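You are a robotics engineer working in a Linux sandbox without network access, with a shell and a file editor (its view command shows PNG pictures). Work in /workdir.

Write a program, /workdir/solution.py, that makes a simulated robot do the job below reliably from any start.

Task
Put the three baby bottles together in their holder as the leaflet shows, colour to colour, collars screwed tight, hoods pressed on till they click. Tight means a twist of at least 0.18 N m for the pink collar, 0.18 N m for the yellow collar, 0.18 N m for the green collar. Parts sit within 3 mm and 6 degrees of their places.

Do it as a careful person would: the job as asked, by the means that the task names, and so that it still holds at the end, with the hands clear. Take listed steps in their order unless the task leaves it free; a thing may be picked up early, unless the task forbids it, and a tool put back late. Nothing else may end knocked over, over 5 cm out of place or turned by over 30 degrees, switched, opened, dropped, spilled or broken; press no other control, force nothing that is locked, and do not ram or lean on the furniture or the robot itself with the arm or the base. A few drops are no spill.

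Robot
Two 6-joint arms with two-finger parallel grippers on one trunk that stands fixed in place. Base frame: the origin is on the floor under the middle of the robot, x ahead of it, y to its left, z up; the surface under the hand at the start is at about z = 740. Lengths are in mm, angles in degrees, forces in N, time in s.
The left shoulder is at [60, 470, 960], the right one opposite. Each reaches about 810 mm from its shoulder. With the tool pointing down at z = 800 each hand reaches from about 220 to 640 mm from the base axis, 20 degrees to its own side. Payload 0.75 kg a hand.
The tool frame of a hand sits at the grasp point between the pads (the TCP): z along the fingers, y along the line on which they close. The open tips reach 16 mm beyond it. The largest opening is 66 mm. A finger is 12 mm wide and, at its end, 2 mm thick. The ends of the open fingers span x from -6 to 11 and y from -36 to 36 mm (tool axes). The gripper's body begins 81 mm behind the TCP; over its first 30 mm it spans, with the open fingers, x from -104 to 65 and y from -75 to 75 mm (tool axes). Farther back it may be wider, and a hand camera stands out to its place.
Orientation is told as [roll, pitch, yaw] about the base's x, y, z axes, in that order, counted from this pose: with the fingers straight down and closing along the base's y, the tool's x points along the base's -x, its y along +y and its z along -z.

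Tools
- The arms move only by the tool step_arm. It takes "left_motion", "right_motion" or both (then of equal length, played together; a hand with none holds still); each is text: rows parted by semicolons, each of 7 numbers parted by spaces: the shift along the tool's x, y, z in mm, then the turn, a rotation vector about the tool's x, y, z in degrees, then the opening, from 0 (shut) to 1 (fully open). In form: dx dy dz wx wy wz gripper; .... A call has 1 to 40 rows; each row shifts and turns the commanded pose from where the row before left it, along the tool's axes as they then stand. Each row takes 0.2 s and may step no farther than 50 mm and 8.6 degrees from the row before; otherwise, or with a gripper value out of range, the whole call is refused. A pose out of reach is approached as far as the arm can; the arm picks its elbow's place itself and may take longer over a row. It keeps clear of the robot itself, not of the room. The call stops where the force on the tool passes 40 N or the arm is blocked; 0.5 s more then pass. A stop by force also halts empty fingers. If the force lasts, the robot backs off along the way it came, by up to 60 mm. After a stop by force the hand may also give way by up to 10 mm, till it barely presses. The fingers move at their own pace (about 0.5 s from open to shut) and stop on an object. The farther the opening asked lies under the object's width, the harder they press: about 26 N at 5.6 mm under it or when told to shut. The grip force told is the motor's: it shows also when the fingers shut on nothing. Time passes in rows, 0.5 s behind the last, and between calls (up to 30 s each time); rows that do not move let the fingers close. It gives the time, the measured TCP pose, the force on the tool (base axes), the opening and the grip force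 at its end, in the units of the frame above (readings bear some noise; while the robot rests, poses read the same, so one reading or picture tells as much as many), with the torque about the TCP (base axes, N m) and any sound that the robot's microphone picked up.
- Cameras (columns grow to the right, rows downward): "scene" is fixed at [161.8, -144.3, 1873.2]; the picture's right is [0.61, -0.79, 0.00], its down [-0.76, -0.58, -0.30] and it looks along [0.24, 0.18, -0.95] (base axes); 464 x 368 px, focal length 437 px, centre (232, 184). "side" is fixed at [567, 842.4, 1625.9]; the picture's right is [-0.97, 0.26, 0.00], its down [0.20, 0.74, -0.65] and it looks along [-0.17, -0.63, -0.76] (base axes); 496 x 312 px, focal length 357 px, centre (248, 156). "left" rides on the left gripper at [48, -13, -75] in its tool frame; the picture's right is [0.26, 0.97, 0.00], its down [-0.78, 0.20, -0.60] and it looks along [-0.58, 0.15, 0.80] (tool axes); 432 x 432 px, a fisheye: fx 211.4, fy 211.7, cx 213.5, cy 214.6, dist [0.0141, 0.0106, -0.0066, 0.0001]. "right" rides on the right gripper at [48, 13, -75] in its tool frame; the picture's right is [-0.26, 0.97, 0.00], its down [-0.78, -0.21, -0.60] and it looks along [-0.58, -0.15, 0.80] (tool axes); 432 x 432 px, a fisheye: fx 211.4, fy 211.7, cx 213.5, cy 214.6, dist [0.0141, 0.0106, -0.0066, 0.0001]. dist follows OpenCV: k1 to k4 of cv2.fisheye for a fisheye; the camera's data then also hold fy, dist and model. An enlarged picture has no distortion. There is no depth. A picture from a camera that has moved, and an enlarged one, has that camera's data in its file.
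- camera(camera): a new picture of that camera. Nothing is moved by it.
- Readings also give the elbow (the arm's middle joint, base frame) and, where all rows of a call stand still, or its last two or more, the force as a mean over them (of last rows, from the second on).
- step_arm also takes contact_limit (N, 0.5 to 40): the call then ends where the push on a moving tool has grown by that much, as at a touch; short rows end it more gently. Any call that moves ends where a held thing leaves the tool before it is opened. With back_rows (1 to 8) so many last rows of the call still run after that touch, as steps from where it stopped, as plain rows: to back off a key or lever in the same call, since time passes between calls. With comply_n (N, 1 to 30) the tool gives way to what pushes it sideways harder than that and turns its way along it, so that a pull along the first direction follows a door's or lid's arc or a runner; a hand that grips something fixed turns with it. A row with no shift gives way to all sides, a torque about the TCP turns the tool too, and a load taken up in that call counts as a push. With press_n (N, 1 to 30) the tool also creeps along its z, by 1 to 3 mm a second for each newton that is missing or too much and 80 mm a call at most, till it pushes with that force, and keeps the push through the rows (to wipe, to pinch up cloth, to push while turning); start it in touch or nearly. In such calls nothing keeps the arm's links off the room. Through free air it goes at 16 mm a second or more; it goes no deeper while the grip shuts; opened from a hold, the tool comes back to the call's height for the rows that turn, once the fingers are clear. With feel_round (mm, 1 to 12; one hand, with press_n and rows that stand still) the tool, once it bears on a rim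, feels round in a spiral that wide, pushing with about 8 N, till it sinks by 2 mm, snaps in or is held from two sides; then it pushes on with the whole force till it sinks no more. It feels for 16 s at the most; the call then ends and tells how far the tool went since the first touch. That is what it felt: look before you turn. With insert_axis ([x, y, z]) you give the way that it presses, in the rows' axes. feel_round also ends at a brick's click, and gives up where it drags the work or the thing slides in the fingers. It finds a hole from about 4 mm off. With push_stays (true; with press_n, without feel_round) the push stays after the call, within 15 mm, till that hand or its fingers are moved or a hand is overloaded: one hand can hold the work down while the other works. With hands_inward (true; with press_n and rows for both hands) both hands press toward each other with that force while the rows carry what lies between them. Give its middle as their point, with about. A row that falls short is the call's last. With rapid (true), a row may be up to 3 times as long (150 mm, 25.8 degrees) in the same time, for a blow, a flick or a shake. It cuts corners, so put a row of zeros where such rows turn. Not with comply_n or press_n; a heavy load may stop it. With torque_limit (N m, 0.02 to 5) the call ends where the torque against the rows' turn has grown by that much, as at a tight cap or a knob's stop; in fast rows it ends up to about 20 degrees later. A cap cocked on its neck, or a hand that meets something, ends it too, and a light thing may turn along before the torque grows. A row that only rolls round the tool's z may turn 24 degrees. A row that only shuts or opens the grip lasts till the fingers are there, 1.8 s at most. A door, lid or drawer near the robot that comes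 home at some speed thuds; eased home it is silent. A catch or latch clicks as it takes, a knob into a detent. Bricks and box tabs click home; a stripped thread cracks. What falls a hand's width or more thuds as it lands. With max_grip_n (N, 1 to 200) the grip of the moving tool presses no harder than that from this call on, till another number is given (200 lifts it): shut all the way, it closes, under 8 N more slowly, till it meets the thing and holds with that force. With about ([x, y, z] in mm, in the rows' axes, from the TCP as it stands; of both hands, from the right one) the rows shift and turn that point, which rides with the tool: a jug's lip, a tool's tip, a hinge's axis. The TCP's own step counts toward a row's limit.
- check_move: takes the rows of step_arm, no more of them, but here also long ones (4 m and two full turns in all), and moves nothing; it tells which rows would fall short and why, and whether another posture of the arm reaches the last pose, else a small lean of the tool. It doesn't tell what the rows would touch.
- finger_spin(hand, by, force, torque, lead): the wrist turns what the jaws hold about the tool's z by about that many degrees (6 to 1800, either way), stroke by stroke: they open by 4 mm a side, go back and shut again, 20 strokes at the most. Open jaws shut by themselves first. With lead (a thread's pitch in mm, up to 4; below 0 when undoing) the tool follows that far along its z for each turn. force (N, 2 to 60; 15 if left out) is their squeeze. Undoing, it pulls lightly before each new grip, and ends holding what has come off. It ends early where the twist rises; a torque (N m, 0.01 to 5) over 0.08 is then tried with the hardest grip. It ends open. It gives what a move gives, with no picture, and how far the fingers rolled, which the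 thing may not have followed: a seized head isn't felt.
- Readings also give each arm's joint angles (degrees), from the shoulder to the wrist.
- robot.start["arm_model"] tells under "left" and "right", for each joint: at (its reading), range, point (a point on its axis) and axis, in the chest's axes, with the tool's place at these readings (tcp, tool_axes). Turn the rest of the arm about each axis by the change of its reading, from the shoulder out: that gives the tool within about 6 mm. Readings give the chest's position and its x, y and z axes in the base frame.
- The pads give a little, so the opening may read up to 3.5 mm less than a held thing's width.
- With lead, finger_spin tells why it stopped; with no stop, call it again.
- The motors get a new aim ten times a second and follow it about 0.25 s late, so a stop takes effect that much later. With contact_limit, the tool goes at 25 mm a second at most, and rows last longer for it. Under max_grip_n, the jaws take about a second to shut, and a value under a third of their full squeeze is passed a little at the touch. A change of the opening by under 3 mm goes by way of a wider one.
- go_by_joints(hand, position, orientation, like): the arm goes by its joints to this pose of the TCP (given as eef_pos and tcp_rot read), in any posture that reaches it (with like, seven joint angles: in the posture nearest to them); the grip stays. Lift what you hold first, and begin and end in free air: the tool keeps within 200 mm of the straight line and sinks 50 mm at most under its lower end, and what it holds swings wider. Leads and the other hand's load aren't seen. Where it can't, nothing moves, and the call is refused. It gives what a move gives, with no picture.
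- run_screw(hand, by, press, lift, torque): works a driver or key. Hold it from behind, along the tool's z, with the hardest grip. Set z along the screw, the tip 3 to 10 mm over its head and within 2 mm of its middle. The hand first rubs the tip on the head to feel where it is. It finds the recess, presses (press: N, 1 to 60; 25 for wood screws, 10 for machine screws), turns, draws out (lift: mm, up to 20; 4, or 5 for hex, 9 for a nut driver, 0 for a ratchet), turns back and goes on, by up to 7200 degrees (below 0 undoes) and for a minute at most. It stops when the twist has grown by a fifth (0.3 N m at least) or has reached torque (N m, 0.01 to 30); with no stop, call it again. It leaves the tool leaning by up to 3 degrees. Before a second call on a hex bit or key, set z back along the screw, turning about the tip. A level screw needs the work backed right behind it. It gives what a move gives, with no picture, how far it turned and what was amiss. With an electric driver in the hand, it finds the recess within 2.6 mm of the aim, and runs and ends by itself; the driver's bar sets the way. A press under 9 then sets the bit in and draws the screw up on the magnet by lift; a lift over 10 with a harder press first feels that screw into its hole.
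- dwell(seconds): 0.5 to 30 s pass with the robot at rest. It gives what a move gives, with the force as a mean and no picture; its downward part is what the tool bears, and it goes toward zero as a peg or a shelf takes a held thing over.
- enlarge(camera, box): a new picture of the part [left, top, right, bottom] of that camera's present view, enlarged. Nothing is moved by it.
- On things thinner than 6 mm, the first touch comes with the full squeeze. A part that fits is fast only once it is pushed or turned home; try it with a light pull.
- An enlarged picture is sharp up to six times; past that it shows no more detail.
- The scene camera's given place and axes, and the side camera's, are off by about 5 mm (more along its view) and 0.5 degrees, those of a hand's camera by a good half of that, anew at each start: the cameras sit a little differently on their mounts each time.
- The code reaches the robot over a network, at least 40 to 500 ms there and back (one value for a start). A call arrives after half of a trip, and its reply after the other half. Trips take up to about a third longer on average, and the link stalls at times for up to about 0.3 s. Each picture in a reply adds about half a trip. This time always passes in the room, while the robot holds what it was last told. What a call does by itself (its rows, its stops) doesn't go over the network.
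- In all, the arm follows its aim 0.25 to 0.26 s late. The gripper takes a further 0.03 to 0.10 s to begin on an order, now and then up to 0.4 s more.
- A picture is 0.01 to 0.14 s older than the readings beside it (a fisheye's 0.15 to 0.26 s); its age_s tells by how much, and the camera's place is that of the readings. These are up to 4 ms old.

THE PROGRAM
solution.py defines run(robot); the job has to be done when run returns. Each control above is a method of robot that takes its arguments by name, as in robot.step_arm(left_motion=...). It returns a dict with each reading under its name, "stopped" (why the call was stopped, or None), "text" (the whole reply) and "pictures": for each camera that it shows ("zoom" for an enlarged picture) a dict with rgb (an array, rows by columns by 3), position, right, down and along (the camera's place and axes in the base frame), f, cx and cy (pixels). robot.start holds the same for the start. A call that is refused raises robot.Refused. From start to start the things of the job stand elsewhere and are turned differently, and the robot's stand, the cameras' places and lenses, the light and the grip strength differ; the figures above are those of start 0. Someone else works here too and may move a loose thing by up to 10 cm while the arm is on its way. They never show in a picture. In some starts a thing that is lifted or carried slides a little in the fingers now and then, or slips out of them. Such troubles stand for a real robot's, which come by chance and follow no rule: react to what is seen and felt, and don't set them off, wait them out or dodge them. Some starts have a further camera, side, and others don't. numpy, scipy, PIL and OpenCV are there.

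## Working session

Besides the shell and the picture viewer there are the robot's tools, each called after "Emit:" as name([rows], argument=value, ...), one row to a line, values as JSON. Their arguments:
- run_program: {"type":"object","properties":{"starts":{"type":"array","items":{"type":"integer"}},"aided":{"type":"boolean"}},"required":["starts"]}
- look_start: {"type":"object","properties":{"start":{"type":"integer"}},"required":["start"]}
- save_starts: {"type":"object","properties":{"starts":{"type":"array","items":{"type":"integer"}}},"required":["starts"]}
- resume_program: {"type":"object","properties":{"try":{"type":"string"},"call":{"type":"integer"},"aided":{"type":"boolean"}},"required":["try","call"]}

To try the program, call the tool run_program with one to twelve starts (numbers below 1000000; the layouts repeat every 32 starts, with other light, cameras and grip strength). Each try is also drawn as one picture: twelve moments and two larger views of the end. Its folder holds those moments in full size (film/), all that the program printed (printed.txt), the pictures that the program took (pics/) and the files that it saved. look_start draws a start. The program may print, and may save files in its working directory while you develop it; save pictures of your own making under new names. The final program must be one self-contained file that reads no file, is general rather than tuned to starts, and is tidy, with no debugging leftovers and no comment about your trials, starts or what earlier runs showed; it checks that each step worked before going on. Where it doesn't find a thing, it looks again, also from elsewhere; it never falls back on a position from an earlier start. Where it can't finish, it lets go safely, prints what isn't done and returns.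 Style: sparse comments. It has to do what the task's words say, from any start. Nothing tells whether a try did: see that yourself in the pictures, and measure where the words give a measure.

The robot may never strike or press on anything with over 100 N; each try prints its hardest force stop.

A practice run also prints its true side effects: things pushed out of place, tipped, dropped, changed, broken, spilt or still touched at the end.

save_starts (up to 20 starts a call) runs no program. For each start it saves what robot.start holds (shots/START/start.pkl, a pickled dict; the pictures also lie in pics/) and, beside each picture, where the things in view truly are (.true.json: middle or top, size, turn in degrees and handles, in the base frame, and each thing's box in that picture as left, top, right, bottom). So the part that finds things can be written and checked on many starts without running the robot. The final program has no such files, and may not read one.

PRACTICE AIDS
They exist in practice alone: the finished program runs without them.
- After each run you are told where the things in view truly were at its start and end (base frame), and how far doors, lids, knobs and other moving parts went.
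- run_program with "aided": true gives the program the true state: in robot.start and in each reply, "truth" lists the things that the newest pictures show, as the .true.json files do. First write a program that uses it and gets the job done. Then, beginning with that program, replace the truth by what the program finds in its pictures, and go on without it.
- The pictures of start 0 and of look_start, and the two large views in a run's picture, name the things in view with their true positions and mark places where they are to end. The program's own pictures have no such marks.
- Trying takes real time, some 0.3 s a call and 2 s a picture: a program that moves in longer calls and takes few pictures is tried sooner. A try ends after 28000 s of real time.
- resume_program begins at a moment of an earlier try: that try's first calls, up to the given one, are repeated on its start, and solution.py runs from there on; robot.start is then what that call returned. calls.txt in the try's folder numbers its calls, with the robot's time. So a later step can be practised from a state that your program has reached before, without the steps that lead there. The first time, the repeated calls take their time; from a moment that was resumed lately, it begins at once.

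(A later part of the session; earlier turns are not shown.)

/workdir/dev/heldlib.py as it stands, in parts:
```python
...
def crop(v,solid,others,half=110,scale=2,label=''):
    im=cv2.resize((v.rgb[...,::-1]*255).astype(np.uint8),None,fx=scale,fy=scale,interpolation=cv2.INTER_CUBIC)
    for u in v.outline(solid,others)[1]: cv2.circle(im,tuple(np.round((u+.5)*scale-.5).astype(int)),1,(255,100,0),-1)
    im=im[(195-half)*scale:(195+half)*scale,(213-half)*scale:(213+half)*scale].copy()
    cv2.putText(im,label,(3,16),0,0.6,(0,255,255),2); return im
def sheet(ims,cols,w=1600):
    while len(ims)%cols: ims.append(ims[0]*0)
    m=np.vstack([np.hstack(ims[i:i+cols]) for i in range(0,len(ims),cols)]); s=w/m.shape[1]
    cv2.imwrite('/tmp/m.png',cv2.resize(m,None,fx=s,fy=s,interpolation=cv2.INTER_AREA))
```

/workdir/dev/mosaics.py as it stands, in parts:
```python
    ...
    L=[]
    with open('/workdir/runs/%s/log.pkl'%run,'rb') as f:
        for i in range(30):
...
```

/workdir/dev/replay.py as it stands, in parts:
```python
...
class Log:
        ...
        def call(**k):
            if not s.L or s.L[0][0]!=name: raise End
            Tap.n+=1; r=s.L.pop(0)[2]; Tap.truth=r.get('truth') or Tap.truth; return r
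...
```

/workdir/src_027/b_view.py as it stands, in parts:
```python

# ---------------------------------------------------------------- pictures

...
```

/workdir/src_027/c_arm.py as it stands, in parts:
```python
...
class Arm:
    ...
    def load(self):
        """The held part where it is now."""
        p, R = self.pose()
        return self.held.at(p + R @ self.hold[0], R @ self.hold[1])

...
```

Emit:
run_program(starts=[43,45,46,36,44,69,74,77,64,66,70,76], aided=true)

```text
start 43: the program ran to its end; ended at 1011 s after 499 calls; force stops 0; side effects: none; picture: runs/027_start43/film.png
truly, at the start (base frame, mm): bottle holder middle [442.0, 126.0, 759.0], turned 85.0 degrees; pink-banded feeding bottle middle [284.0, 266.0, 792.0], turned 110.0 degrees; vent tube middle [595.0, 589.0, 774.0], turned 42.0 degrees; teat middle [528.0, -228.0, 759.0], turned 13.0 degrees; yellow-banded feeding bottle middle [429.0, 436.0, 792.0], turned 110.0 degrees; vent tube middle [349.0, 579.0, 774.0], turned 147.0 degrees; teat middle [631.0, -131.0, 759.0], turned 124.0 degrees; green-banded feeding bottle middle [620.0, 485.0, 792.0], turned 131.0 degrees; vent tube middle [292.0, 446.0, 774.0], turned -18.0 degrees; teat middle [284.0, -120.0, 759.0], turned -161.0 degrees; pink collar middle [312.0, 122.0, 752.0], turned 139.0 degrees; pink hood middle [456.0, -131.0, 764.0], turned 16.0 degrees; yellow collar middle [345.0, -297.0, 752.0], turned -31.0 degrees; yellow hood middle [551.0, -96.0, 764.0], turned 111.0 degrees; green collar middle [440.0, -315.0, 752.0], turned -3.0 degrees; green hood middle [561.0, 62.0, 764.0], turned 26.0 degrees
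truly, at the end (base frame, mm): bottle holder middle [442.0, 126.0, 759.0], turned 85.0 degrees; pink-banded feeding bottle middle [434.0, 38.0, 804.0], turned 101.0 degrees; vent tube middle [434.0, 38.0, 834.0], turned -27.0 degrees; teat middle [434.0, 38.0, 883.0], turned 27.0 degrees; yellow-banded feeding bottle middle [441.0, 126.0, 804.0], turned -61.0 degrees; vent tube middle [449.0, 214.0, 834.0], turned 74.0 degrees; teat middle [441.0, 127.0, 883.0], turned 133.0 degrees; green-banded feeding bottle middle [449.0, 213.0, 804.0], turned 85.0 degrees; vent tube middle [442.0, 127.0, 834.0], turned -117.0 degrees; teat middle [449.0, 214.0, 883.0], turned -144.0 degrees; pink collar middle [434.0, 38.0, 857.0], turned -47.0 degrees; pink hood middle [434.0, 38.0, 887.0], turned 28.0 degrees; yellow collar middle [441.0, 126.0, 857.0], turned 127.0 degrees; yellow hood middle [441.0, 126.0, 887.0], turned 159.0 degrees; green collar middle [449.0, 213.0, 857.0], turned -145.0 degrees; green hood middle [449.0, 213.0, 887.0], turned 49.0 degrees
All three bottles are assembled.

start 45: the program ran to its end; ended at 1160 s after 543 calls; force stops 1, the hardest at 40 N; side effects: none; picture: runs/027_start45/film.png
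truly, at the start (base frame, mm): bottle holder middle [422.0, 144.0, 759.0], turned -89.0 degrees; pink-banded feeding bottle middle [439.0, 481.0, 792.0], turned 109.0 degrees; vent tube middle [327.0, 462.0, 774.0], turned 156.0 degrees; teat middle [298.0, -105.0, 759.0], turned 50.0 degrees; yellow-banded feeding bottle middle [342.0, 369.0, 792.0], turned -145.0 degrees; vent tube middle [599.0, 448.0, 753.0], turned -80.0 degrees; teat middle [371.0, -42.0, 759.0], turned 86.0 degrees; green-banded feeding bottle middle [529.0, 212.0, 792.0], turned 79.0 degrees; vent tube middle [450.0, 381.0, 774.0], turned -69.0 degrees; teat middle [477.0, -67.0, 759.0], turned 109.0 degrees; pink collar middle [448.0, -266.0, 752.0], turned -108.0 degrees; pink hood middle [513.0, -174.0, 764.0], turned 159.0 degrees; yellow collar middle [300.0, 11.0, 752.0], turned -12.0 degrees; yellow hood middle [625.0, -320.0, 764.0], turned 23.0 degrees; green collar middle [407.0, -173.0, 752.0], turned 80.0 degrees; green hood middle [678.0, -180.0, 764.0], turned -77.0 degrees
truly, at the end (base frame, mm): bottle holder middle [422.0, 144.0, 759.0], turned -89.0 degrees; pink-banded feeding bottle middle [420.0, 233.0, 804.0], turned 62.0 degrees; vent tube middle [420.0, 233.0, 834.0], turned 111.0 degrees; teat middle [420.0, 233.0, 883.0], turned 78.0 degrees; yellow-banded feeding bottle middle [422.0, 145.0, 804.0], turned -173.0 degrees; vent tube middle [424.0, 55.0, 834.0], turned -96.0 degrees; teat middle [422.0, 145.0, 883.0], turned 45.0 degrees; green-banded feeding bottle middle [423.0, 55.0, 804.0], turned 65.0 degrees; vent tube middle [422.0, 145.0, 834.0], turned -109.0 degrees; teat middle [424.0, 55.0, 883.0], turned 123.0 degrees; pink collar middle [420.0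, 233.0, 857.0], turned 124.0 degrees; pink hood middle [420.0, 233.0, 887.0], turned -141.0 degrees; yellow collar middle [422.0, 145.0, 857.0], turned 171.0 degrees; yellow hood middle [422.0, 145.0, 887.0], turned 94.0 degrees; green collar middle [423.0, 55.0, 857.0], turned -81.0 degrees; green hood middle [423.0, 55.0, 887.0], turned -54.0 degrees
All three bottles are assembled.

start 46: the program ran to its end; ended at 1015 s after 521 calls; force stops 0; side effects: none; picture: runs/027_start46/film.png
truly, at the start (base frame, mm): bottle holder middle [465.0, 168.0, 759.0], turned -91.0 degrees; pink-banded feeding bottle middle [256.0, 256.0, 792.0], turned 96.0 degrees; vent tube middle [308.0, 142.0, 774.0], turned -61.0 degrees; teat middle [468.0, -65.0, 759.0], turned -89.0 degrees; yellow-banded feeding bottle middle [385.0, 515.0, 792.0], turned -26.0 degrees; vent tube middle [678.0, 475.0, 774.0], turned -63.0 degrees; teat middle [499.0, -141.0, 759.0], turned 122.0 degrees; green-banded feeding bottle middle [343.0, 421.0, 792.0], turned 6.0 degrees; vent tube middle [416.0, 366.0, 774.0], turned 10.0 degrees; teat middle [299.0, -207.0, 759.0], turned 122.0 degrees; pink collar middle [411.0, -203.0, 752.0], turned 133.0 degrees; pink hood middle [267.0, -45.0, 764.0], turned -84.0 degrees; yellow collar middle [350.0, 8.0, 752.0], turned -20.0 degrees; yellow hood middle [643.0, -226.0, 764.0], turned 124.0 degrees; green collar middle [586.0, 60.0, 752.0], turned -111.0 degrees; green hood middle [575.0, 233.0, 764.0], turned -55.0 degrees
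truly, at the end (base frame, mm): bottle holder middle [464.0, 168.0, 759.0], turned -91.0 degrees; pink-banded feeding bottle middle [464.0, 256.0, 804.0], turned 111.0 degrees; vent tube middle [464.0, 169.0, 834.0], turned -38.0 degrees; teat middle [462.0, 80.0, 883.0], turned -34.0 degrees; yellow-banded feeding bottle middle [463.0, 169.0, 804.0], turned -76.0 degrees; vent tube middle [462.0, 80.0, 834.0], turned -110.0 degrees; teat middle [464.0, 169.0, 883.0], turned -175.0 degrees; green-banded feeding bottle middle [462.0, 80.0, 804.0], turned -36.0 degrees; vent tube middle [464.0, 256.0, 834.0], turned -13.0 degrees; teat middle [465.0, 256.0, 883.0], turned -170.0 degrees; pink collar middle [464.0, 256.0, 857.0], turned 15.0 degrees; pink hood middle [464.0, 256.0, 887.0], turned -50.0 degrees; yellow collar middle [463.0, 169.0, 857.0], turned 177.0 degrees; yellow hood middle [463.0, 169.0, 887.0], turned -174.0 degrees; green collar middle [462.0, 80.0, 857.0], turned 52.0 degrees; green hood middle [462.0, 80.0, 887.0], turned -56.0 degrees
Planning anew: the pink hood has moved.
All three bottles are assembled.

start 36: the program ran to its end; ended at 1072 s after 536 calls; force stops 0; side effects: none; picture: runs/027_start36/film.png
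truly, at the start (base frame, mm): bottle holder middle [501.0, 202.0, 759.0], turned -82.0 degrees; pink-banded feeding bottle middle [479.0, 457.0, 792.0], turned -67.0 degrees; vent tube middle [501.0, 537.0, 774.0], turned -97.0 degrees; teat middle [630.0, 186.0, 759.0], turned 97.0 degrees; yellow-banded feeding bottle middle [594.0, 636.0, 792.0], turned -77.0 degrees; vent tube middle [314.0, 457.0, 774.0], turned 35.0 degrees; teat middle [371.0, -133.0, 759.0], turned -179.0 degrees; green-banded feeding bottle middle [324.0, 309.0, 792.0], turned 70.0 degrees; vent tube middle [367.0, 385.0, 774.0], turned -80.0 degrees; teat middle [400.0, -28.0, 759.0], turned 79.0 degrees; pink collar middle [639.0, -115.0, 752.0], turned 167.0 degrees; pink hood middle [522.0, -140.0, 764.0], turned 54.0 degrees; yellow collar middle [505.0, -14.0, 752.0], turned 19.0 degrees; yellow hood middle [406.0, -235.0, 764.0], turned -3.0 degrees; green collar middle [340.0, 151.0, 752.0], turned -12.0 degrees; green hood middle [651.0, -223.0, 764.0], turned -46.0 degrees
truly, at the end (base frame, mm): bottle holder middle [501.0, 202.0, 759.0], turned -82.0 degrees; pink-banded feeding bottle middle [488.0, 290.0, 804.0], turned -82.0 degrees; vent tube middle [500.0, 202.0, 834.0], turned -146.0 degrees; teat middle [512.0, 114.0, 883.0], turned 92.0 degrees; yellow-banded feeding bottle middle [500.0, 202.0, 804.0], turned -138.0 degrees; vent tube middle [488.0, 290.0, 834.0], turned 17.0 degrees; teat middle [489.0, 290.0, 883.0], turned -136.0 degrees; green-banded feeding bottle middle [512.0, 115.0, 804.0], turned 62.0 degrees; vent tube middle [512.0, 114.0, 834.0], turned -112.0 degrees; teat middle [500.0, 202.0, 883.0], turned 89.0 degrees; pink collar middle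 [488.0, 290.0, 857.0], turned 32.0 degrees; pink hood middle [488.0, 290.0, 887.0], turned 101.0 degrees; yellow collar middle [500.0, 202.0, 857.0], turned -146.0 degrees; yellow hood middle [500.0, 202.0, 887.0], turned 40.0 degrees; green collar middle [512.0, 115.0, 857.0], turned 170.0 degrees; green hood middle [512.0, 115.0, 887.0], turned 11.0 degrees
All three bottles are assembled.

start 44: the program ran to its end; ended at 1161 s after 532 calls; force stops 0; side effects: none; picture: runs/027_start44/film.png
truly, at the start (base frame, mm): bottle holder middle [563.0, 222.0, 759.0], turned -86.0 degrees; pink-banded feeding bottle middle [514.0, 678.0, 792.0], turned -102.0 degrees; vent tube middle [331.0, 552.0, 774.0], turned 9.0 degrees; teat middle [397.0, -186.0, 759.0], turned -10.0 degrees; yellow-banded feeding bottle middle [445.0, 587.0, 792.0], turned -102.0 degrees; vent tube middle [358.0, 376.0, 774.0], turned -159.0 degrees; teat middle [383.0, 263.0, 759.0], turned -54.0 degrees; green-banded feeding bottle middle [447.0, 397.0, 792.0], turned 67.0 degrees; vent tube middle [370.0, 443.0, 774.0], turned -10.0 degrees; teat middle [292.0, -92.0, 759.0], turned -77.0 degrees; pink collar middle [530.0, -222.0, 752.0], turned 13.0 degrees; pink hood middle [404.0, -60.0, 764.0], turned -94.0 degrees; yellow collar middle [412.0, 25.0, 752.0], turned -133.0 degrees; yellow hood middle [567.0, -93.0, 764.0], turned -28.0 degrees; green collar middle [305.0, 8.0, 752.0], turned 67.0 degrees; green hood middle [535.0, 0.0, 764.0], turned 49.0 degrees
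truly, at the end (base frame, mm): bottle holder middle [562.0, 222.0, 759.0], turned -86.0 degrees; pink-banded feeding bottle middle [555.0, 311.0, 804.0], turned -150.0 degrees; teat middle [554.0, 311.0, 883.0], turned 23.0 degrees; yellow-banded feeding bottle middle [561.0, 222.0, 804.0], turned -145.0 degrees; vent tube middle [561.0, 223.0, 834.0], turned -143.0 degrees; teat middle [561.0, 223.0, 883.0], turned -49.0 degrees; green-banded feeding bottle middle [567.0, 135.0, 804.0], turned 55.0 degrees; vent tube middle [554.0, 311.0, 834.0], turned 36.0 degrees; teat middle [567.0, 135.0, 883.0], turned -31.0 degrees; pink collar middle [555.0, 311.0, 857.0], turned -56.0 degrees; pink hood middle [555.0, 311.0, 887.0], turned -19.0 degrees; yellow collar middle [561.0, 222.0, 857.0], turned 68.0 degrees; yellow hood middle [561.0, 222.0, 887.0], turned 19.0 degrees; green collar middle [567.0, 135.0, 857.0], turned -21.0 degrees; green hood middle [567.0, 135.0, 887.0], turned 21.0 degrees
All three bottles are assembled.

start 69: the program ran to its end; ended at 1222 s after 579 calls; force stops 0; side effects: none; picture: runs/027_start69/film.png
truly, at the start (base frame, mm): bottle holder middle [498.0, 133.0, 759.0], turned -73.0 degrees; pink-banded feeding bottle middle [316.0, 330.0, 792.0], turned -97.0 degrees; vent tube middle [283.0, 421.0, 774.0], turned -98.0 degrees; teat middle [363.0, 166.0, 759.0], turned -27.0 degrees; yellow-banded feeding bottle middle [376.0, 464.0, 792.0], turned -24.0 degrees; vent tube middle [440.0, 486.0, 753.0], turned 128.0 degrees; teat middle [568.0, -116.0, 759.0], turned 33.0 degrees; green-banded feeding bottle middle [325.0, 252.0, 792.0], turned 5.0 degrees; vent tube middle [461.0, 557.0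, 774.0], turned 76.0 degrees; teat middle [284.0, -9.0, 759.0], turned -129.0 degrees; pink collar middle [299.0, -128.0, 752.0], turned -63.0 degrees; pink hood middle [343.0, -356.0, 764.0], turned -127.0 degrees; yellow collar middle [475.0, -122.0, 752.0], turned -80.0 degrees; yellow hood middle [530.0, -329.0, 764.0], turned 27.0 degrees; green collar middle [301.0, 70.0, 752.0], turned 113.0 degrees; green hood middle [380.0, -110.0, 764.0], turned 94.0 degrees
truly, at the end (base frame, mm): bottle holder middle [497.0, 134.0, 759.0], turned -73.0 degrees; pink-banded feeding bottle middle [472.0, 218.0, 804.0], turned -106.0 degrees; vent tube middle [471.0, 218.0, 834.0], turned -135.0 degrees; teat middle [471.0, 219.0, 883.0], turned -30.0 degrees; yellow-banded feeding bottle middle [496.0, 134.0, 804.0], turned -61.0 degrees; vent tube middle [522.0, 49.0, 834.0], turned 62.0 degrees; teat middle [522.0, 49.0, 883.0], turned 70.0 degrees; green-banded feeding bottle middle [522.0, 49.0, 804.0], turned -2.0 degrees; vent tube middle [496.0, 134.0, 834.0], turned 33.0 degrees; teat middle [496.0, 133.0, 883.0], turned -112.0 degrees; pink collar middle [472.0, 218.0, 857.0], turned 147.0 degrees; pink hood middle [472.0, 218.0, 887.0], turned -68.0 degrees; yellow collar middle [496.0, 134.0, 857.0], turned 134.0 degrees; yellow hood middle [496.0, 134.0, 887.0], turned 111.0 degrees; green collar middle [522.0, 49.0, 857.0], turned -71.0 degrees; green hood middle [522.0, 49.0, 887.0], turned 107.0 degrees
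Planning anew: the pink hood has moved.
All three bottles are assembled.

start 74: the program ran to its end; ended at 2376 s after 1197 calls; force stops 0; side effects: none; picture: runs/027_start74/film.png
truly, at the start (base frame, mm): bottle holder middle [506.0, 210.0, 759.0], turned -94.0 degrees; pink-banded feeding bottle middle [445.0, 632.0, 792.0], turned 53.0 degrees; vent tube middle [648.0, 292.0, 774.0], turned 2.0 degrees; teat middle [627.0, 161.0, 759.0], turned -80.0 degrees; yellow-banded feeding bottle middle [658.0, 503.0, 792.0], turned 141.0 degrees; vent tube middle [316.0, 472.0, 774.0], turned 178.0 degrees; teat middle [441.0, -176.0, 759.0], turned 155.0 degrees; green-banded feeding bottle middle [457.0, 455.0, 792.0], turned 67.0 degrees; vent tube middle [560.0, 516.0, 785.0], turned -92.0 degrees; teat middle [391.0, 126.0, 759.0], turned 26.0 degrees; pink collar middle [534.0, -153.0, 752.0], turned 15.0 degrees; pink hood middle [638.0, -84.0, 764.0], turned 27.0 degrees; yellow collar middle [366.0, 209.0, 752.0], turned -141.0 degrees; yellow hood middle [317.0, -124.0, 764.0], turned -100.0 degrees; green collar middle [623.0, 61.0, 752.0], turned -166.0 degrees; green hood middle [398.0, -16.0, 764.0], turned 153.0 degrees
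truly, at the end (base frame, mm): bottle holder middle [506.0, 210.0, 759.0], turned -95.0 degrees; pink-banded feeding bottle middle [512.0, 298.0, 804.0], turned -1.0 degrees; vent tube middle [505.0, 210.0, 834.0], turned -47.0 degrees; teat middle [498.0, 123.0, 883.0], turned -63.0 degrees; yellow-banded feeding bottle middle [505.0, 209.0, 804.0], turned 99.0 degrees; vent tube middle [498.0, 123.0, 834.0], turned -93.0 degrees; teat middle [511.0, 298.0, 883.0], turned -141.0 degrees; green-banded feeding bottle middle [498.0, 122.0, 804.0], turned 25.0 degrees; vent tube middle [511.0, 298.0, 834.0], turned -50.0 degrees; teat middle [505.0, 209.0, 883.0], turned 31.0 degrees; pink collar middle [512.0, 298.0, 857.0], turned -107.0 degrees; pink hood middle [512.0, 298.0, 887.0], turned 64.0 degrees; yellow collar middle [505.0, 209.0, 857.0], turned 38.0 degrees; yellow hood middle [505.0, 209.0, 887.0], turned -63.0 degrees; green collar middle [498.0, 122.0, 857.0], turned 36.0 degrees; green hood middle [498.0, 122.0, 887.0], turned 164.0 degrees
Trying again: the vent isn't where it was.
Trying again: the teat isn't where it was.
Trying again: the teat isn't where it was.
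Trying again: the teat isn't where it was.
Trying again: the teat isn't where it was.
Trying again: the teat isn't where it was.
Trying again: the teat isn't where it was.
Trying again: the teat isn't where it was.
Trying again: the teat isn't where it was.
Trying again: the teat isn't where it was.
Trying again: the teat isn't where it was.
Trying again: found no teat.
Trying again: the teat isn't where it was.
Trying again: the teat isn't where it was.
Trying again: the teat isn't where it was.
Trying again: the yellow collar isn't where it was.
All three bottles are assembled.

start 77: the program ran to its end; ended at 1307 s after 521 calls; force stops 0; side effects: none; picture: runs/027_start77/film.png
truly, at the start (base frame, mm): bottle holder middle [422.0, 144.0, 759.0], turned -89.0 degrees; pink-banded feeding bottle middle [439.0, 481.0, 792.0], turned 109.0 degrees; vent tube middle [327.0, 462.0, 774.0], turned 156.0 degrees; teat middle [298.0, -105.0, 759.0], turned 50.0 degrees; yellow-banded feeding bottle middle [342.0, 369.0, 792.0], turned -145.0 degrees; vent tube middle [599.0, 448.0, 753.0], turned -80.0 degrees; teat middle [371.0, -42.0, 759.0], turned 86.0 degrees; green-banded feeding bottle middle [529.0, 212.0, 792.0], turned 79.0 degrees; vent tube middle [450.0, 381.0, 774.0], turned -69.0 degrees; teat middle [477.0, -67.0, 759.0], turned 109.0 degrees; pink collar middle [448.0, -266.0, 752.0], turned -108.0 degrees; pink hood middle [513.0, -174.0, 764.0], turned 159.0 degrees; yellow collar middle [300.0, 11.0, 752.0], turned -12.0 degrees; yellow hood middle [625.0, -320.0, 764.0], turned 23.0 degrees; green collar middle [407.0, -173.0, 752.0], turned 80.0 degrees; green hood middle [678.0, -180.0, 764.0], turned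 -77.0 degrees
truly, at the end (base frame, mm): bottle holder middle [422.0, 144.0, 759.0], turned -89.0 degrees; pink-banded feeding bottle middle [421.0, 233.0, 804.0], turned 35.0 degrees; vent tube middle [422.0, 145.0, 834.0], turned 100.0 degrees; teat middle [421.0, 233.0, 883.0], turned 46.0 degrees; yellow-banded feeding bottle middle [421.0, 145.0, 804.0], turned -177.0 degrees; vent tube middle [423.0, 56.0, 834.0], turned -91.0 degrees; teat middle [422.0, 145.0, 883.0], turned 43.0 degrees; green-banded feeding bottle middle [423.0, 55.0, 804.0], turned 70.0 degrees; vent tube middle [421.0, 233.0, 834.0], turned -133.0 degrees; teat middle [423.0, 56.0, 883.0], turned 125.0 degrees; pink collar middle [421.0, 233.0, 857.0], turned 100.0 degrees; pink hood middle [421.0, 233.0, 887.0], turned -141.0 degrees; yellow collar middle [421.0, 145.0, 857.0], turned 166.0 degrees; yellow hood middle [421.0, 145.0, 887.0], turned 94.0 degrees; green collar middle [423.0, 55.0, 857.0], turned -67.0 degrees; green hood middle [423.0, 55.0, 887.0], turned -55.0 degrees
All three bottles are assembled.

start 64: the program ran to its end; ended at 908 s after 470 calls; force stops 0; side effects: none; picture: runs/027_start64/film.png
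truly, at the start (base frame, mm): bottle holder middle [290.0, 150.0, 759.0], turned -86.0 degrees; pink-banded feeding bottle middle [544.0, 248.0, 792.0], turned 57.0 degrees; vent tube middle [719.0, 346.0, 774.0], turned 12.0 degrees; teat middle [557.0, -60.0, 759.0], turned 161.0 degrees; yellow-banded feeding bottle middle [354.0, 559.0, 792.0], turned -54.0 degrees; vent tube middle [431.0, 179.0, 774.0], turned 90.0 degrees; teat middle [495.0, 117.0, 759.0], turned 63.0 degrees; green-banded feeding bottle middle [494.0, 21.0, 792.0], turned -52.0 degrees; vent tube middle [325.0, 345.0, 774.0], turned 135.0 degrees; teat middle [607.0, -209.0, 759.0], turned -33.0 degrees; pink collar middle [404.0, -145.0, 752.0], turned -14.0 degrees; pink hood middle [387.0, -267.0, 764.0], turned 19.0 degrees; yellow collar middle [399.0, -17.0, 752.0], turned -175.0 degrees; yellow hood middle [706.0, -258.0, 764.0], turned -162.0 degrees; green collar middle [289.0, -302.0, 752.0], turned -8.0 degrees; green hood middle [593.0, 152.0, 764.0], turned -95.0 degrees
truly, at the end (base frame, mm): bottle holder middle [290.0, 150.0, 759.0], turned -86.0 degrees; pink-banded feeding bottle middle [283.0, 238.0, 804.0], turned 24.0 degrees; vent tube middle [296.0, 62.0, 834.0], turned -31.0 degrees; yellow-banded feeding bottle middle [290.0, 149.0, 804.0], turned -140.0 degrees; vent tube middle [282.0, 238.0, 834.0], turned 70.0 degrees; green-banded feeding bottle middle [296.0, 62.0, 804.0], turned -71.0 degrees; vent tube middle [290.0, 149.0, 834.0], turned 87.0 degrees; teat middle [290.0, 149.0, 883.0], turned 15.0 degrees; pink collar middle [283.0, 238.0, 857.0], turned 164.0 degrees; pink hood middle [283.0, 238.0, 887.0], turned 44.0 degrees; yellow collar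 middle [290.0, 149.0, 857.0], turned 10.0 degrees; yellow hood middle [290.0, 149.0, 887.0], turned -115.0 degrees; green collar middle [296.0, 62.0, 857.0], turned 123.0 degrees; green hood middle [296.0, 62.0, 887.0], turned -120.0 degrees
Planning anew: the teat has moved.
Planning anew: the teat has moved.
All three bottles are assembled.

start 66: the program ran to its end; ended at 1237 s after 551 calls; force stops 0; side effects: none; picture: runs/027_start66/film.png
truly, at the start (base frame, mm): bottle holder middle [418.0, 162.0, 759.0], turned 159.0 degrees; pink-banded feeding bottle middle [374.0, 423.0, 792.0], turned -3.0 degrees; vent tube middle [479.0, 636.0, 774.0], turned -142.0 degrees; teat middle [415.0, -154.0, 759.0], turned -54.0 degrees; yellow-banded feeding bottle middle [482.0, 450.0, 792.0], turned 98.0 degrees; vent tube middle [410.0, 532.0, 774.0], turned 157.0 degrees; teat middle [511.0, -236.0, 759.0], turned -143.0 degrees; green-banded feeding bottle middle [628.0, 287.0, 792.0], turned 25.0 degrees; vent tube middle [709.0, 566.0, 774.0], turned 3.0 degrees; teat middle [596.0, -98.0, 759.0], turned -18.0 degrees; pink collar middle [511.0, 9.0, 752.0], turned -121.0 degrees; pink hood middle [688.0, -192.0, 764.0], turned 62.0 degrees; yellow collar middle [364.0, -268.0, 752.0], turned 58.0 degrees; yellow hood middle [635.0, -21.0, 764.0], turned 7.0 degrees; green collar middle [486.0, -77.0, 752.0], turned 176.0 degrees; green hood middle [618.0, 181.0, 764.0], turned -94.0 degrees
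truly, at the end (base frame, mm): bottle holder middle [417.0, 162.0, 759.0], turned 159.0 degrees; pink-banded feeding bottle middle [499.0, 130.0, 804.0], turned -29.0 degrees; vent tube middle [417.0, 162.0, 834.0], turned 137.0 degrees; teat middle [417.0, 162.0, 883.0], turned -25.0 degrees; yellow-banded feeding bottle middle [418.0, 163.0, 804.0], turned 41.0 degrees; vent tube middle [335.0, 195.0, 834.0], turned 82.0 degrees; teat middle [499.0, 130.0, 883.0], turned -72.0 degrees; green-banded feeding bottle middle [335.0, 195.0, 804.0], turned -2.0 degrees; vent tube middle [498.0, 130.0, 834.0], turned -48.0 degrees; teat middle [335.0, 195.0, 883.0], turned -8.0 degrees; pink collar middle [499.0, 130.0, 857.0], turned 47.0 degrees; pink hood middle [499.0, 130.0, 887.0], turned 123.0 degrees; yellow collar middle [418.0, 163.0, 857.0], turned -90.0 degrees; yellow hood middle [418.0, 163.0, 887.0], turned 31.0 degrees; green collar middle [335.0, 195.0, 857.0], turned -5.0 degrees; green hood middle [335.0, 195.0, 887.0], turned -82.0 degrees
All three bottles are assembled.

start 70: the program ran to its end; ended at 1184 s after 558 calls; force stops 0; side effects: none; picture: runs/027_start70/film.png
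truly, at the start (base frame, mm): bottle holder middle [474.0, 164.0, 759.0], turned 97.0 degrees; pink-banded feeding bottle middle [662.0, 351.0, 792.0], turned -81.0 degrees; vent tube middle [655.0, 211.0, 774.0], turned -46.0 degrees; teat middle [584.0, -172.0, 759.0], turned -109.0 degrees; yellow-banded feeding bottle middle [491.0, 587.0, 792.0], turned -158.0 degrees; vent tube middle [436.0, 436.0, 774.0], turned 6.0 degrees; teat middle [334.0, 43.0, 759.0], turned -81.0 degrees; green-banded feeding bottle middle [333.0, 301.0, 792.0], turned -172.0 degrees; vent tube middle [326.0, 405.0, 774.0], turned -126.0 degrees; teat middle [401.0, -150.0, 759.0], turned 165.0 degrees; pink collar middle [447.0, -324.0, 752.0], turned -66.0 degrees; pink hood middle [625.0, -46.0, 764.0], turned 39.0 degrees; yellow collar middle [351.0, -236.0, 752.0], turned -29.0 degrees; yellow hood middle [530.0, -71.0, 764.0], turned 92.0 degrees; green collar middle [637.0, 52.0, 752.0], turned 86.0 degrees; green hood middle [327.0, 181.0, 764.0], turned 5.0 degrees
truly, at the end (base frame, mm): bottle holder middle [474.0, 164.0, 759.0], turned 97.0 degrees; pink-banded feeding bottle middle [484.0, 77.0, 804.0], turned -149.0 degrees; vent tube middle [484.0, 76.0, 834.0], turned -77.0 degrees; teat middle [485.0, 77.0, 883.0], turned -56.0 degrees; yellow-banded feeding bottle middle [473.0, 165.0, 804.0], turned 149.0 degrees; teat middle [462.0, 253.0, 883.0], turned -60.0 degrees; green-banded feeding bottle middle [462.0, 252.0, 804.0], turned -172.0 degrees; vent tube middle [462.0, 253.0, 834.0], turned -152.0 degrees; teat middle [473.0, 165.0, 883.0], turned -164.0 degrees; pink collar middle [484.0, 77.0, 857.0], turned 156.0 degrees; pink hood middle [484.0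, 77.0, 887.0], turned 61.0 degrees; yellow collar middle [473.0, 165.0, 857.0], turned -175.0 degrees; yellow hood middle [473.0, 165.0, 887.0], turned 140.0 degrees; green collar middle [462.0, 252.0, 857.0], turned -149.0 degrees; green hood middle [462.0, 252.0, 887.0], turned 29.0 degrees
All three bottles are assembled.

start 76: the program ran to its end; ended at 2303 s after 1126 calls; force stops 0; side effects: none; picture: runs/027_start76/film.png
truly, at the start (base frame, mm): bottle holder middle [563.0, 222.0, 759.0], turned -86.0 degrees; pink-banded feeding bottle middle [514.0, 678.0, 792.0], turned -102.0 degrees; vent tube middle [331.0, 552.0, 774.0], turned 9.0 degrees; teat middle [397.0, -186.0, 759.0], turned -10.0 degrees; yellow-banded feeding bottle middle [445.0, 587.0, 792.0], turned -102.0 degrees; vent tube middle [358.0, 376.0, 774.0], turned -159.0 degrees; teat middle [383.0, 263.0, 759.0], turned -54.0 degrees; green-banded feeding bottle middle [447.0, 397.0, 792.0], turned 67.0 degrees; vent tube middle [370.0, 443.0, 774.0], turned -10.0 degrees; teat middle [292.0, -92.0, 759.0], turned -77.0 degrees; pink collar middle [530.0, -222.0, 752.0], turned 13.0 degrees; pink hood middle [404.0, -60.0, 764.0], turned -94.0 degrees; yellow collar middle [412.0, 25.0, 752.0], turned -133.0 degrees; yellow hood middle [567.0, -93.0, 764.0], turned -28.0 degrees; green collar middle [305.0, 8.0, 752.0], turned 67.0 degrees; green hood middle [535.0, 0.0, 764.0], turned 49.0 degrees
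truly, at the end (base frame, mm): bottle holder middle [562.0, 222.0, 759.0], turned -86.0 degrees; pink-banded feeding bottle middle [557.0, 311.0, 804.0], turned -151.0 degrees; vent tube middle [567.0, 134.0, 834.0], turned 166.0 degrees; teat middle [558.0, 311.0, 883.0], turned 47.0 degrees; yellow-banded feeding bottle middle [561.0, 222.0, 804.0], turned -145.0 degrees; vent tube middle [561.0, 223.0, 834.0], turned -164.0 degrees; green-banded feeding bottle middle [568.0, 134.0, 804.0], turned 42.0 degrees; vent tube middle [558.0, 311.0, 834.0], turned -61.0 degrees; teat middle [567.0, 134.0, 883.0], turned 81.0 degrees; pink collar middle [557.0, 311.0, 857.0], turned -53.0 degrees; pink hood middle [557.0, 311.0, 887.0], turned 1.0 degrees; yellow collar middle [561.0, 222.0, 857.0], turned 68.0 degrees; yellow hood middle [561.0, 222.0, 887.0], turned 19.0 degrees; green collar middle [568.0, 134.0, 857.0], turned -48.0 degrees; green hood middle [568.0, 134.0, 887.0], turned 22.0 degrees
Trying again: the left hand is blocked.
Trying again: the teat doesn't sit right.
Trying again: the left hand is blocked.
Trying again: the teat doesn't sit right.
Trying again: the left hand is blocked.
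All three bottles are assembled.
```

```bash
cd /workdir; grep -E "TAKE|found|missed|TROUBLE|CHANGED|confirm|examined" runs/027_start74/trace.txt | sed -E 's/ +/ /g; s/\[ /[/g' | cut -c1-110 | sed -n '16,75p'
```

```text
[29] TAKE bottle [448.7 629.8 739. ] 0 left tilt 0 way 24 cost 0.0
[31] confirm 0.76 0.76 [0. 0.1 -0.5] 0
[34] confirm 0.81 0.79 [0.1 0. -0.3] 0
[47] TAKE bottle [458.1 452.4 738.9] 0 left tilt 6 way 0 cost 0.1
[49] confirm 0.78 0.78 [-0.6 -0.1 1.2] 0
[52] confirm 0.76 0.76 [-0.4 -0.1 0.5] 0
[57] missed teat [390.2 123.2 740.8] 0
[59] missed teat [390.2 123.3 740.8] 1
[66] TAKE bottle [659. 499.4 738.5] 0 left tilt 12 way 0 cost 0.8
[68] confirm 0.84 0.84 [-0.2 -0. 0.4] 0
[71] confirm 0.82 0.81 [0.1 0. -0.2] 0
[85] TAKE vent [647.3 288.5 739.4] 0 left tilt 30 way 312 cost 2.0
[87] missed vent [647.3 288.5 739.4] 0
[87] confirm 0.00 0.00 [-0.4 0.1 -0.5] 0
[87] TROUBLE the vent isn't where it was
[100] found vent [675.5 411.9 745. ] 75
[100] found teat [389.5 123.6 740. ] 0
[104] examined vent 0.69 [668.9 380. 752.4] 75 -103 tub(670 384 721 y-8 t75)
[104] TAKE vent [315. 470.3 739.4] 0 left tilt 30 way 228 cost 2.8
[107] confirm 0.77 0.52 [-0.2 -0.9 -0.6] 0
[110] confirm 0.74 0.59 [-0.2 -0.6 -0.3] 0
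[123] TAKE vent [676. 412.1 743.4] 75 left tilt 46 way 24 cost 15.1
[125] confirm 0.66 0.25 [4. -1.2 -13.9] 70
[129] confirm 0.56 0.25 [6.9 -2. -15.6] 67
[149] TAKE vent [560.7 512.9 749.8] 0 left tilt 12 way 288 cost 45.6
[151] confirm 0.71 0.73 [-0. -0. -0.] 0
[154] confirm 0.66 0.59 [0.1 -0.3 -0.3] 0
[167] TAKE teat [389.3 123.3 741.1] 0 left tilt 0 way 312 cost 0.0
[169] confirm 0.63 0.00 [1.1 -0.7 -4.7] 0
[173] confirm 0.36 0.14 [1.4 -1.1 -4.8] 0
[173] TROUBLE the teat isn't where it was
[217] found teat [387.3 111.3 758.9] 110
[223] missed teat [387.4 112.3 757.3] 0
[225] missed teat [387.4 112.3 757.3] 1
[225] examined teat 0.58 [389.5 123.2 759.7] 0 -136 tea(391 126 740 y26 t0)
[225] TAKE teat [389.5 123.2 740.6] 0 left tilt 0 way 312 cost 0.0
[227] confirm 0.54 0.48 [0.1 -0. -0.2] 0
[231] confirm 0.43 0.30 [0.9 -0.1 -2.2] 0
[243] TAKE teat [437.5 -179.4 740. ] 0 right tilt 0 way 36 cost 0.0
[246] confirm 0.60 0.56 [0. 0.1 -0.4] 0
[250] confirm 0.57 0.56 [0.1 0. 0. ] 0
[261] TAKE teat [289.2 -21.5 740. ] 0 left tilt 0 way 288 cost 0.1
[265] confirm 0.58 0.58 [-0. 0. 0.1] 0
[269] confirm 0.28 0.26 [0.7 -0.2 -1.1] 0
[269] TROUBLE the teat isn't where it was
[283] found teat [288.2 -21.8 740. ] 0
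[283] TAKE teat [288.2 -21.8 739.9] 0 left tilt 0 way 288 cost 0.1
[286] confirm 0.54 0.46 [-0. 0.2 -0.1] 0
[290] confirm 0.41 0.41 [0.1 -0.1 -0.3] 0
[304] TAKE teat [625.5 157.2 739.7] 0 left tilt 24 way 300 cost 3.5
[306] confirm 0.88 0.00 [3.1 -3.4 -7.7] 0
[310] confirm 0.30 0.15 [1.3 -2.7 -3. ] 0
[310] TROUBLE the teat isn't where it was
[323] found teat [625.5 157.2 740. ] 0
[323] TAKE teat [625.5 157.2 739.9] 0 left tilt 24 way 300 cost 3.5
[325] confirm 0.77 0.29 [2.5 -1.9 -4.6] 0
[329] missed teat [625.4 157.3 740.3] 0
[329] confirm 0.17 0.12 [0.6 -0.6 -0.3] 0
[329] TROUBLE the teat isn't where it was
[370] found teat [610.8 144.5 759.3] 111
```

```bash
cd /workdir && export OMP_NUM_THREADS=1; cat > dev/crop.py <<'E'
# crop.py run size call...: raw picture and overlay round the picture's centre of action
import sys,pickle,cv2,numpy as np,glob
run,size=sys.argv[1],int(sys.argv[2]); calls=[int(x) for x in sys.argv[3:]]
L=[]
with open('/workdir/runs/%s/log.pkl'%run,'rb') as f:
    for i in range(max(calls)+1): L.append(pickle.load(f))
top,bot=[],[]
for c in calls:
    n,k,r=L[c]; im=r['pictures'][k['camera']]['rgb'][...,::-1]; o=cv2.imread(glob.glob('/workdir/runs/%s/v%04d_*.jpg'%(run,c))[0])
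    x,y=216-size//2,200-size//2; W=min(400,1400//len(calls))
    a=cv2.resize(im[y:y+size,x:x+size],(W,W),interpolation=cv2.INTER_CUBIC); cv2.putText(a,str(c),(3,14),0,.5,(0,255,255),1)
    top.append(a); bot.append(cv2.resize(o[2*y:2*(y+size),2*x:2*(x+size)],(W,W),interpolation=cv2.INTER_AREA))
cv2.imwrite('/tmp/m.png',np.vstack([np.hstack(top),np.hstack(bot)]))
E
python3 dev/crop.py 027_start74 220 169 173 269 306 329
```

```text
(no output)
```

View /tmp/m.png

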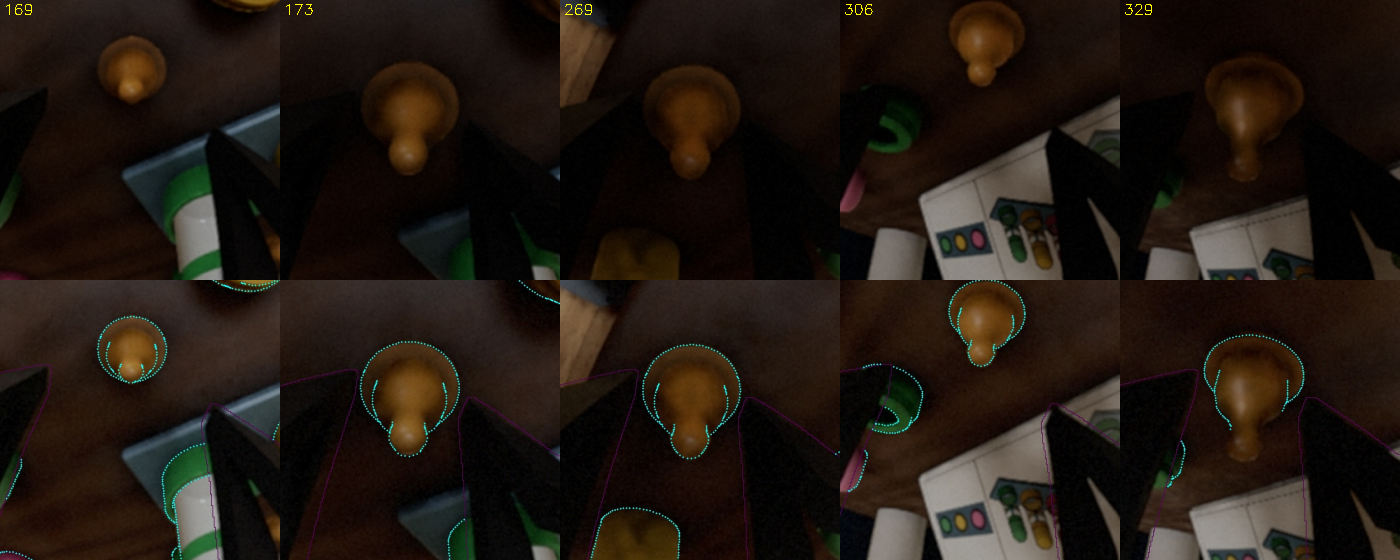

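```bash
cd /workdir && export OMP_NUM_THREADS=1; cat > /tmp/e7.py <<'E'
import pickle,glob,numpy as np,cv2
m=np.zeros((432,432),np.uint8); cv2.circle(m,(216,150),130,1,-1); m=m>0
for run in sorted(glob.glob('/workdir/runs/02[567]_*')):
    S={'left':[],'right':[],'scene':[]}
    with open(run+'/log.pkl','rb') as f:
        for i in range(420):
            try: n,k,r=pickle.load(f)
            except EOFError: break
            if n=='camera':
                im=r['pictures'][k['camera']]['rgb'].max(2); S[k['camera']].append(np.median(im if k['camera']=='scene' else im[m]))
    print(run[-11:],*['%s %s'%(k[0],np.percentile(v,[5,50]).astype(int)) for k,v in S.items() if v],end=' | ')
E
python3 /tmp/e7.py; echo; grep -E "TAKE|PUT|STROKE|found|missed|TROUBLE|CHANGED|examined|inspect|down" runs/027_start76/trace.txt | sed -E 's/ +/ /g; s/\[ /[/g' | cut -c1-150 | sed -n '42,100p'
```

```text
025_start33 l [59 83] r [68 85] s [99 99] | 025_start34 l [60 80] r [74 99] s [59 59] | 025_start37 l [55 84] r [63 83] s [70 70] | 025_start39 l [58 83] r [75 84] s [74 74] | 025_start41 l [43 63] r [47 62] s [72 72] | 025_start42 l [34 61] r [54 70] s [67 67] | 026_start32 l [44 58] r [30 64] s [62 62] | 026_start35 l [52 82] r [77 89] s [62 62] | 026_start36 l [69 99] r [72 80] s [90 91] | 026_start38 l [65 80] r [81 88] s [80 80] | 026_start40 l [60 82] r [68 99] s [73 73] | 026_start43 l [55 93] r [75 86] s [99 99] | 026_start44 l [62 85] r [ 80 107] s [87 87] | 026_start45 l [73 82] r [ 87 102] s [51 51] | 026_start46 l [ 56 156] r [66 70] s [60 60] | 026_start47 l [53 62] r [ 78 103] s [65 65] | 027_start36 l [75 98] r [70 76] s [90 90] | 027_start43 l [43 70] r [51 71] s [99 99] | 027_start44 l [60 89] r [ 80 104] s [87 87] | 027_start45 l [53 78] r [60 98] s [51 51] | 027_start46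 l [54 76] r [46 62] s [60 60] | 027_start64 l [71 95] r [73 95] s [86 86] | 027_start66 l [71 92] r [70 85] s [82 82] | 027_start69 l [63 88] r [76 89] s [71 71] | 027_start70 l [ 83 104] r [76 88] s [58 58] | 027_start74 l [22 38] r [62 76] s [64 65] | 027_start76 l [56 89] r [50 68] s [103 104] | 027_start77 l [62 99] r [52 85] s [67 67] | 
[156] down [-0.9 0.4 -0.6] [-4.8 -8. 8.5] 
[159] TAKE teat [379.4 270.8 741.3] 0 left tilt 6 way 324 cost 0.1
[171] PUT teat [560.1 230.4 864. ] tilt 6 way 336 cost 0.3
[177] down [-0.2 0.7 -0.2] [-4.1 1.9 6. ] 
[181] inspect teat 0.73 [0.8 1.1 -0.7] 0.8 0.73 hol(563 222 740 y-86 t0) bot(563 221 752 y-137 t0) tub(563 222 800 y-159 t0) tea(563 223 864 y-42 t0)
[181] TAKE teat [290.2 -84.6 740.5] 0 left tilt 12 way 264 cost 1.1
[189] PUT teat [566.3 143.1 864. ] tilt 12 way 324 cost 1.1
[196] down [0.6 -0.9 -0.7] [-9.6 6.5 6.1] 
[200] inspect teat 0.73 [1. -0.6 -0.1] 1.1 0.71 tub(569 134 800 y-174 t0) bot(569 134 752 y55 t0) tea(570 134 864 y-18 t0)
[200] TAKE teat [338.8 78.9 740.3] 0 left tilt 0 way 288 cost 0.0
[208] PUT teat [553.4 317.7 864. ] tilt 0 way 336 cost 0.0
[214] down [-0.7 0.5 -0.4] [-1.9 0.5 8.8] 
[218] inspect teat 0.65 [-0.2 0.8 -0.7] 1.1 0.65 bot(557 309 752 y-138 t0) tea(557 310 864 y62 t0) tub(557 309 800 y-47 t0)
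[218] TAKE pink collar [529.3 -213.4 739.3] 0 right tilt 0 way 36 cost 0.0
[227] PUT pink collar [315. -70. 740.] tilt 0 way 60 cost 0.0
[232] down [0.3 1. -1. ] [-0.1 -1. 10.1] 
[235] TAKE pink collar [315.3 -69. 740. ] 0 left tilt 12 way 288 cost 1.5
[245] PUT pink collar [554. 318.1 851. ] tilt 12 way 36 cost 0.5
[252] down [-0.7 1. -1.5] [1. -0.7 9.5] 
[256] inspect pink collar 0.83 [-0.1 0.3 -0.1] 1.3 0.83 bot(557 309 752 y-139 t0) tea(556 309 864 y62 t0) tub(556 309 800 y-47 t0) col(557 309 851 y14
[256] STROKE pink collar [553. 317.7 851.6] left tilt 18 way -216 span 126
[268] STROKE pink collar [553.3 317.8 849.4] left tilt 18 way -216 span 126
[277] STROKE pink collar [554.1 318.4 848. ] left tilt 18 way -216 span 126
[288] STROKE pink collar [554.2 318.6 846.6] left tilt 18 way -216 span 126
[295] STROKE pink collar [554.2 318.7 845.2] left tilt 12 way -294 span 33.703618101835275
[303] STROKE pink collar [553.9 318.5 845. ] left tilt 18 way -264 span 70
[317] inspect pink collar 0.83 [-0.2 0.4 -0. ] 2.0 0.84 bot(558 310 752 y-150 t0) tea(559 310 864 y47 t0) tub(559 310 800 y-60 t0) col(558 310 845 y-5
[317] TAKE yellow collar [409.7 33.1 739.8] 0 left tilt 12 way 300 cost 0.3
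[325] PUT yellow collar [560.4 230.7 851. ] tilt 12 way 336 cost 0.3
[335] down [0.5 1. -1.4] [2.3 -1.9 8.8] 
[339] inspect yellow collar 0.74 [-0.3 -0.3 -0.1] 0.9 0.73 hol(563 222 740 y-86 t0) bot(563 222 752 y-137 t0) tub(563 222 800 y-155 t0) tea(563 221 86
[339] STROKE yellow collar [559.6 230.8 851. ] left tilt 0 way -240 span 290
[350] STROKE yellow collar [559.8 230.7 847.8] left tilt 6 way -258 span 246.21935082353082
[359] STROKE yellow collar [560.2 230.8 845.1] left tilt 6 way -354 span 70
[375] inspect yellow collar 0.74 [-0.5 -0. 0.3] 2.4 0.75 hol(563 222 740 y-86 t0) bot(562 222 752 y-145 t0) tub(562 222 800 y-164 t0) tea(562 222 864 
[375] TAKE green collar [303.4 14.9 740.2] 0 left tilt 12 way 240 cost 0.5
[384] PUT green collar [567.1 142.7 851. ] tilt 12 way 324 cost 1.4
[391] down [2.1 -1.2 9.2] [-5.5 2.8 10.8] 
[395] TROUBLE the left hand is blocked
[407] PUT green collar [315. 30. 740.] tilt 0 way 300 cost 0.0
[413] down [0.6 -1. 2.6] [0.6 -2.2 5.3] 
[418] inspect teat 0.03 [-1. 0.3 -0.9] 1.1 0.02 tub(570 133 800 y-179 t0) bot(569 133 752 y57 t0)
[420] inspect teat 0.03 [-0.4 -0.2 -1. ] 0.5 0.02 tub(570 133 800 y-179 t0) bot(569 133 752 y57 t0)
[422] inspect teat 0.02 [-0.1 -0.2 -1. ] 0.3 0.02 tub(570 133 800 y-179 t0) bot(569 133 752 y57 t0)
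[422] TROUBLE the teat doesn't sit right
[426] inspect vent 0.80 [-0.3 0.1 0.1] 2.7 0.80 tub(570 133 800 y-179 t0) bot(569 133 752 y57 t0)
[437] found teat [492. 203.6 759.1] 111
[441] examined teat 0.69 [509.7 202.2 755.9] 99 -5 hol(563 222 740 y-86 t0) bot(562 222 752 y-145 t0) tub(562 222 800 y-164 t0) tea(562 222 864 y-47 t
[441] TAKE teat [490.9 203.7 758.8] 99 left tilt 120 way 12 cost 3.9
[450] PUT teat [351.3 93.5 759.1] tilt 120 way 0 cost 0.6
[456] down [0.2 1.5 -2. ] [-0.1 -0.9 7.3] 
[463] examined teat 0.80 [366.2 105. 751.2] 111 45 tea(369 97 720 y143 t111)
[463] TAKE teat [353.6 92.4 758.1] 111 left tilt 105 way 0 cost 0.4
[471] PUT teat [351.3 93.5 759.1] tilt 105 way 0 cost 0.4
[476] down [-1.1 0.7 -1.8] [-0.7 0. 5.4] 
[483] examined teat 0.88 [363.9 105.6 751.2] 112 40 tea(367 98 720 y138 t111)
[483] TAKE teat [350.2 94.3 758.3] 112 left tilt 105 way 0 cost 0.4
[492] PUT teat [351.3 93.5 759.1] tilt 105 way 0 cost 0.4
[497] down [-3.6 0.9 -1.6] [2.9 -2.9 3.1] 
```

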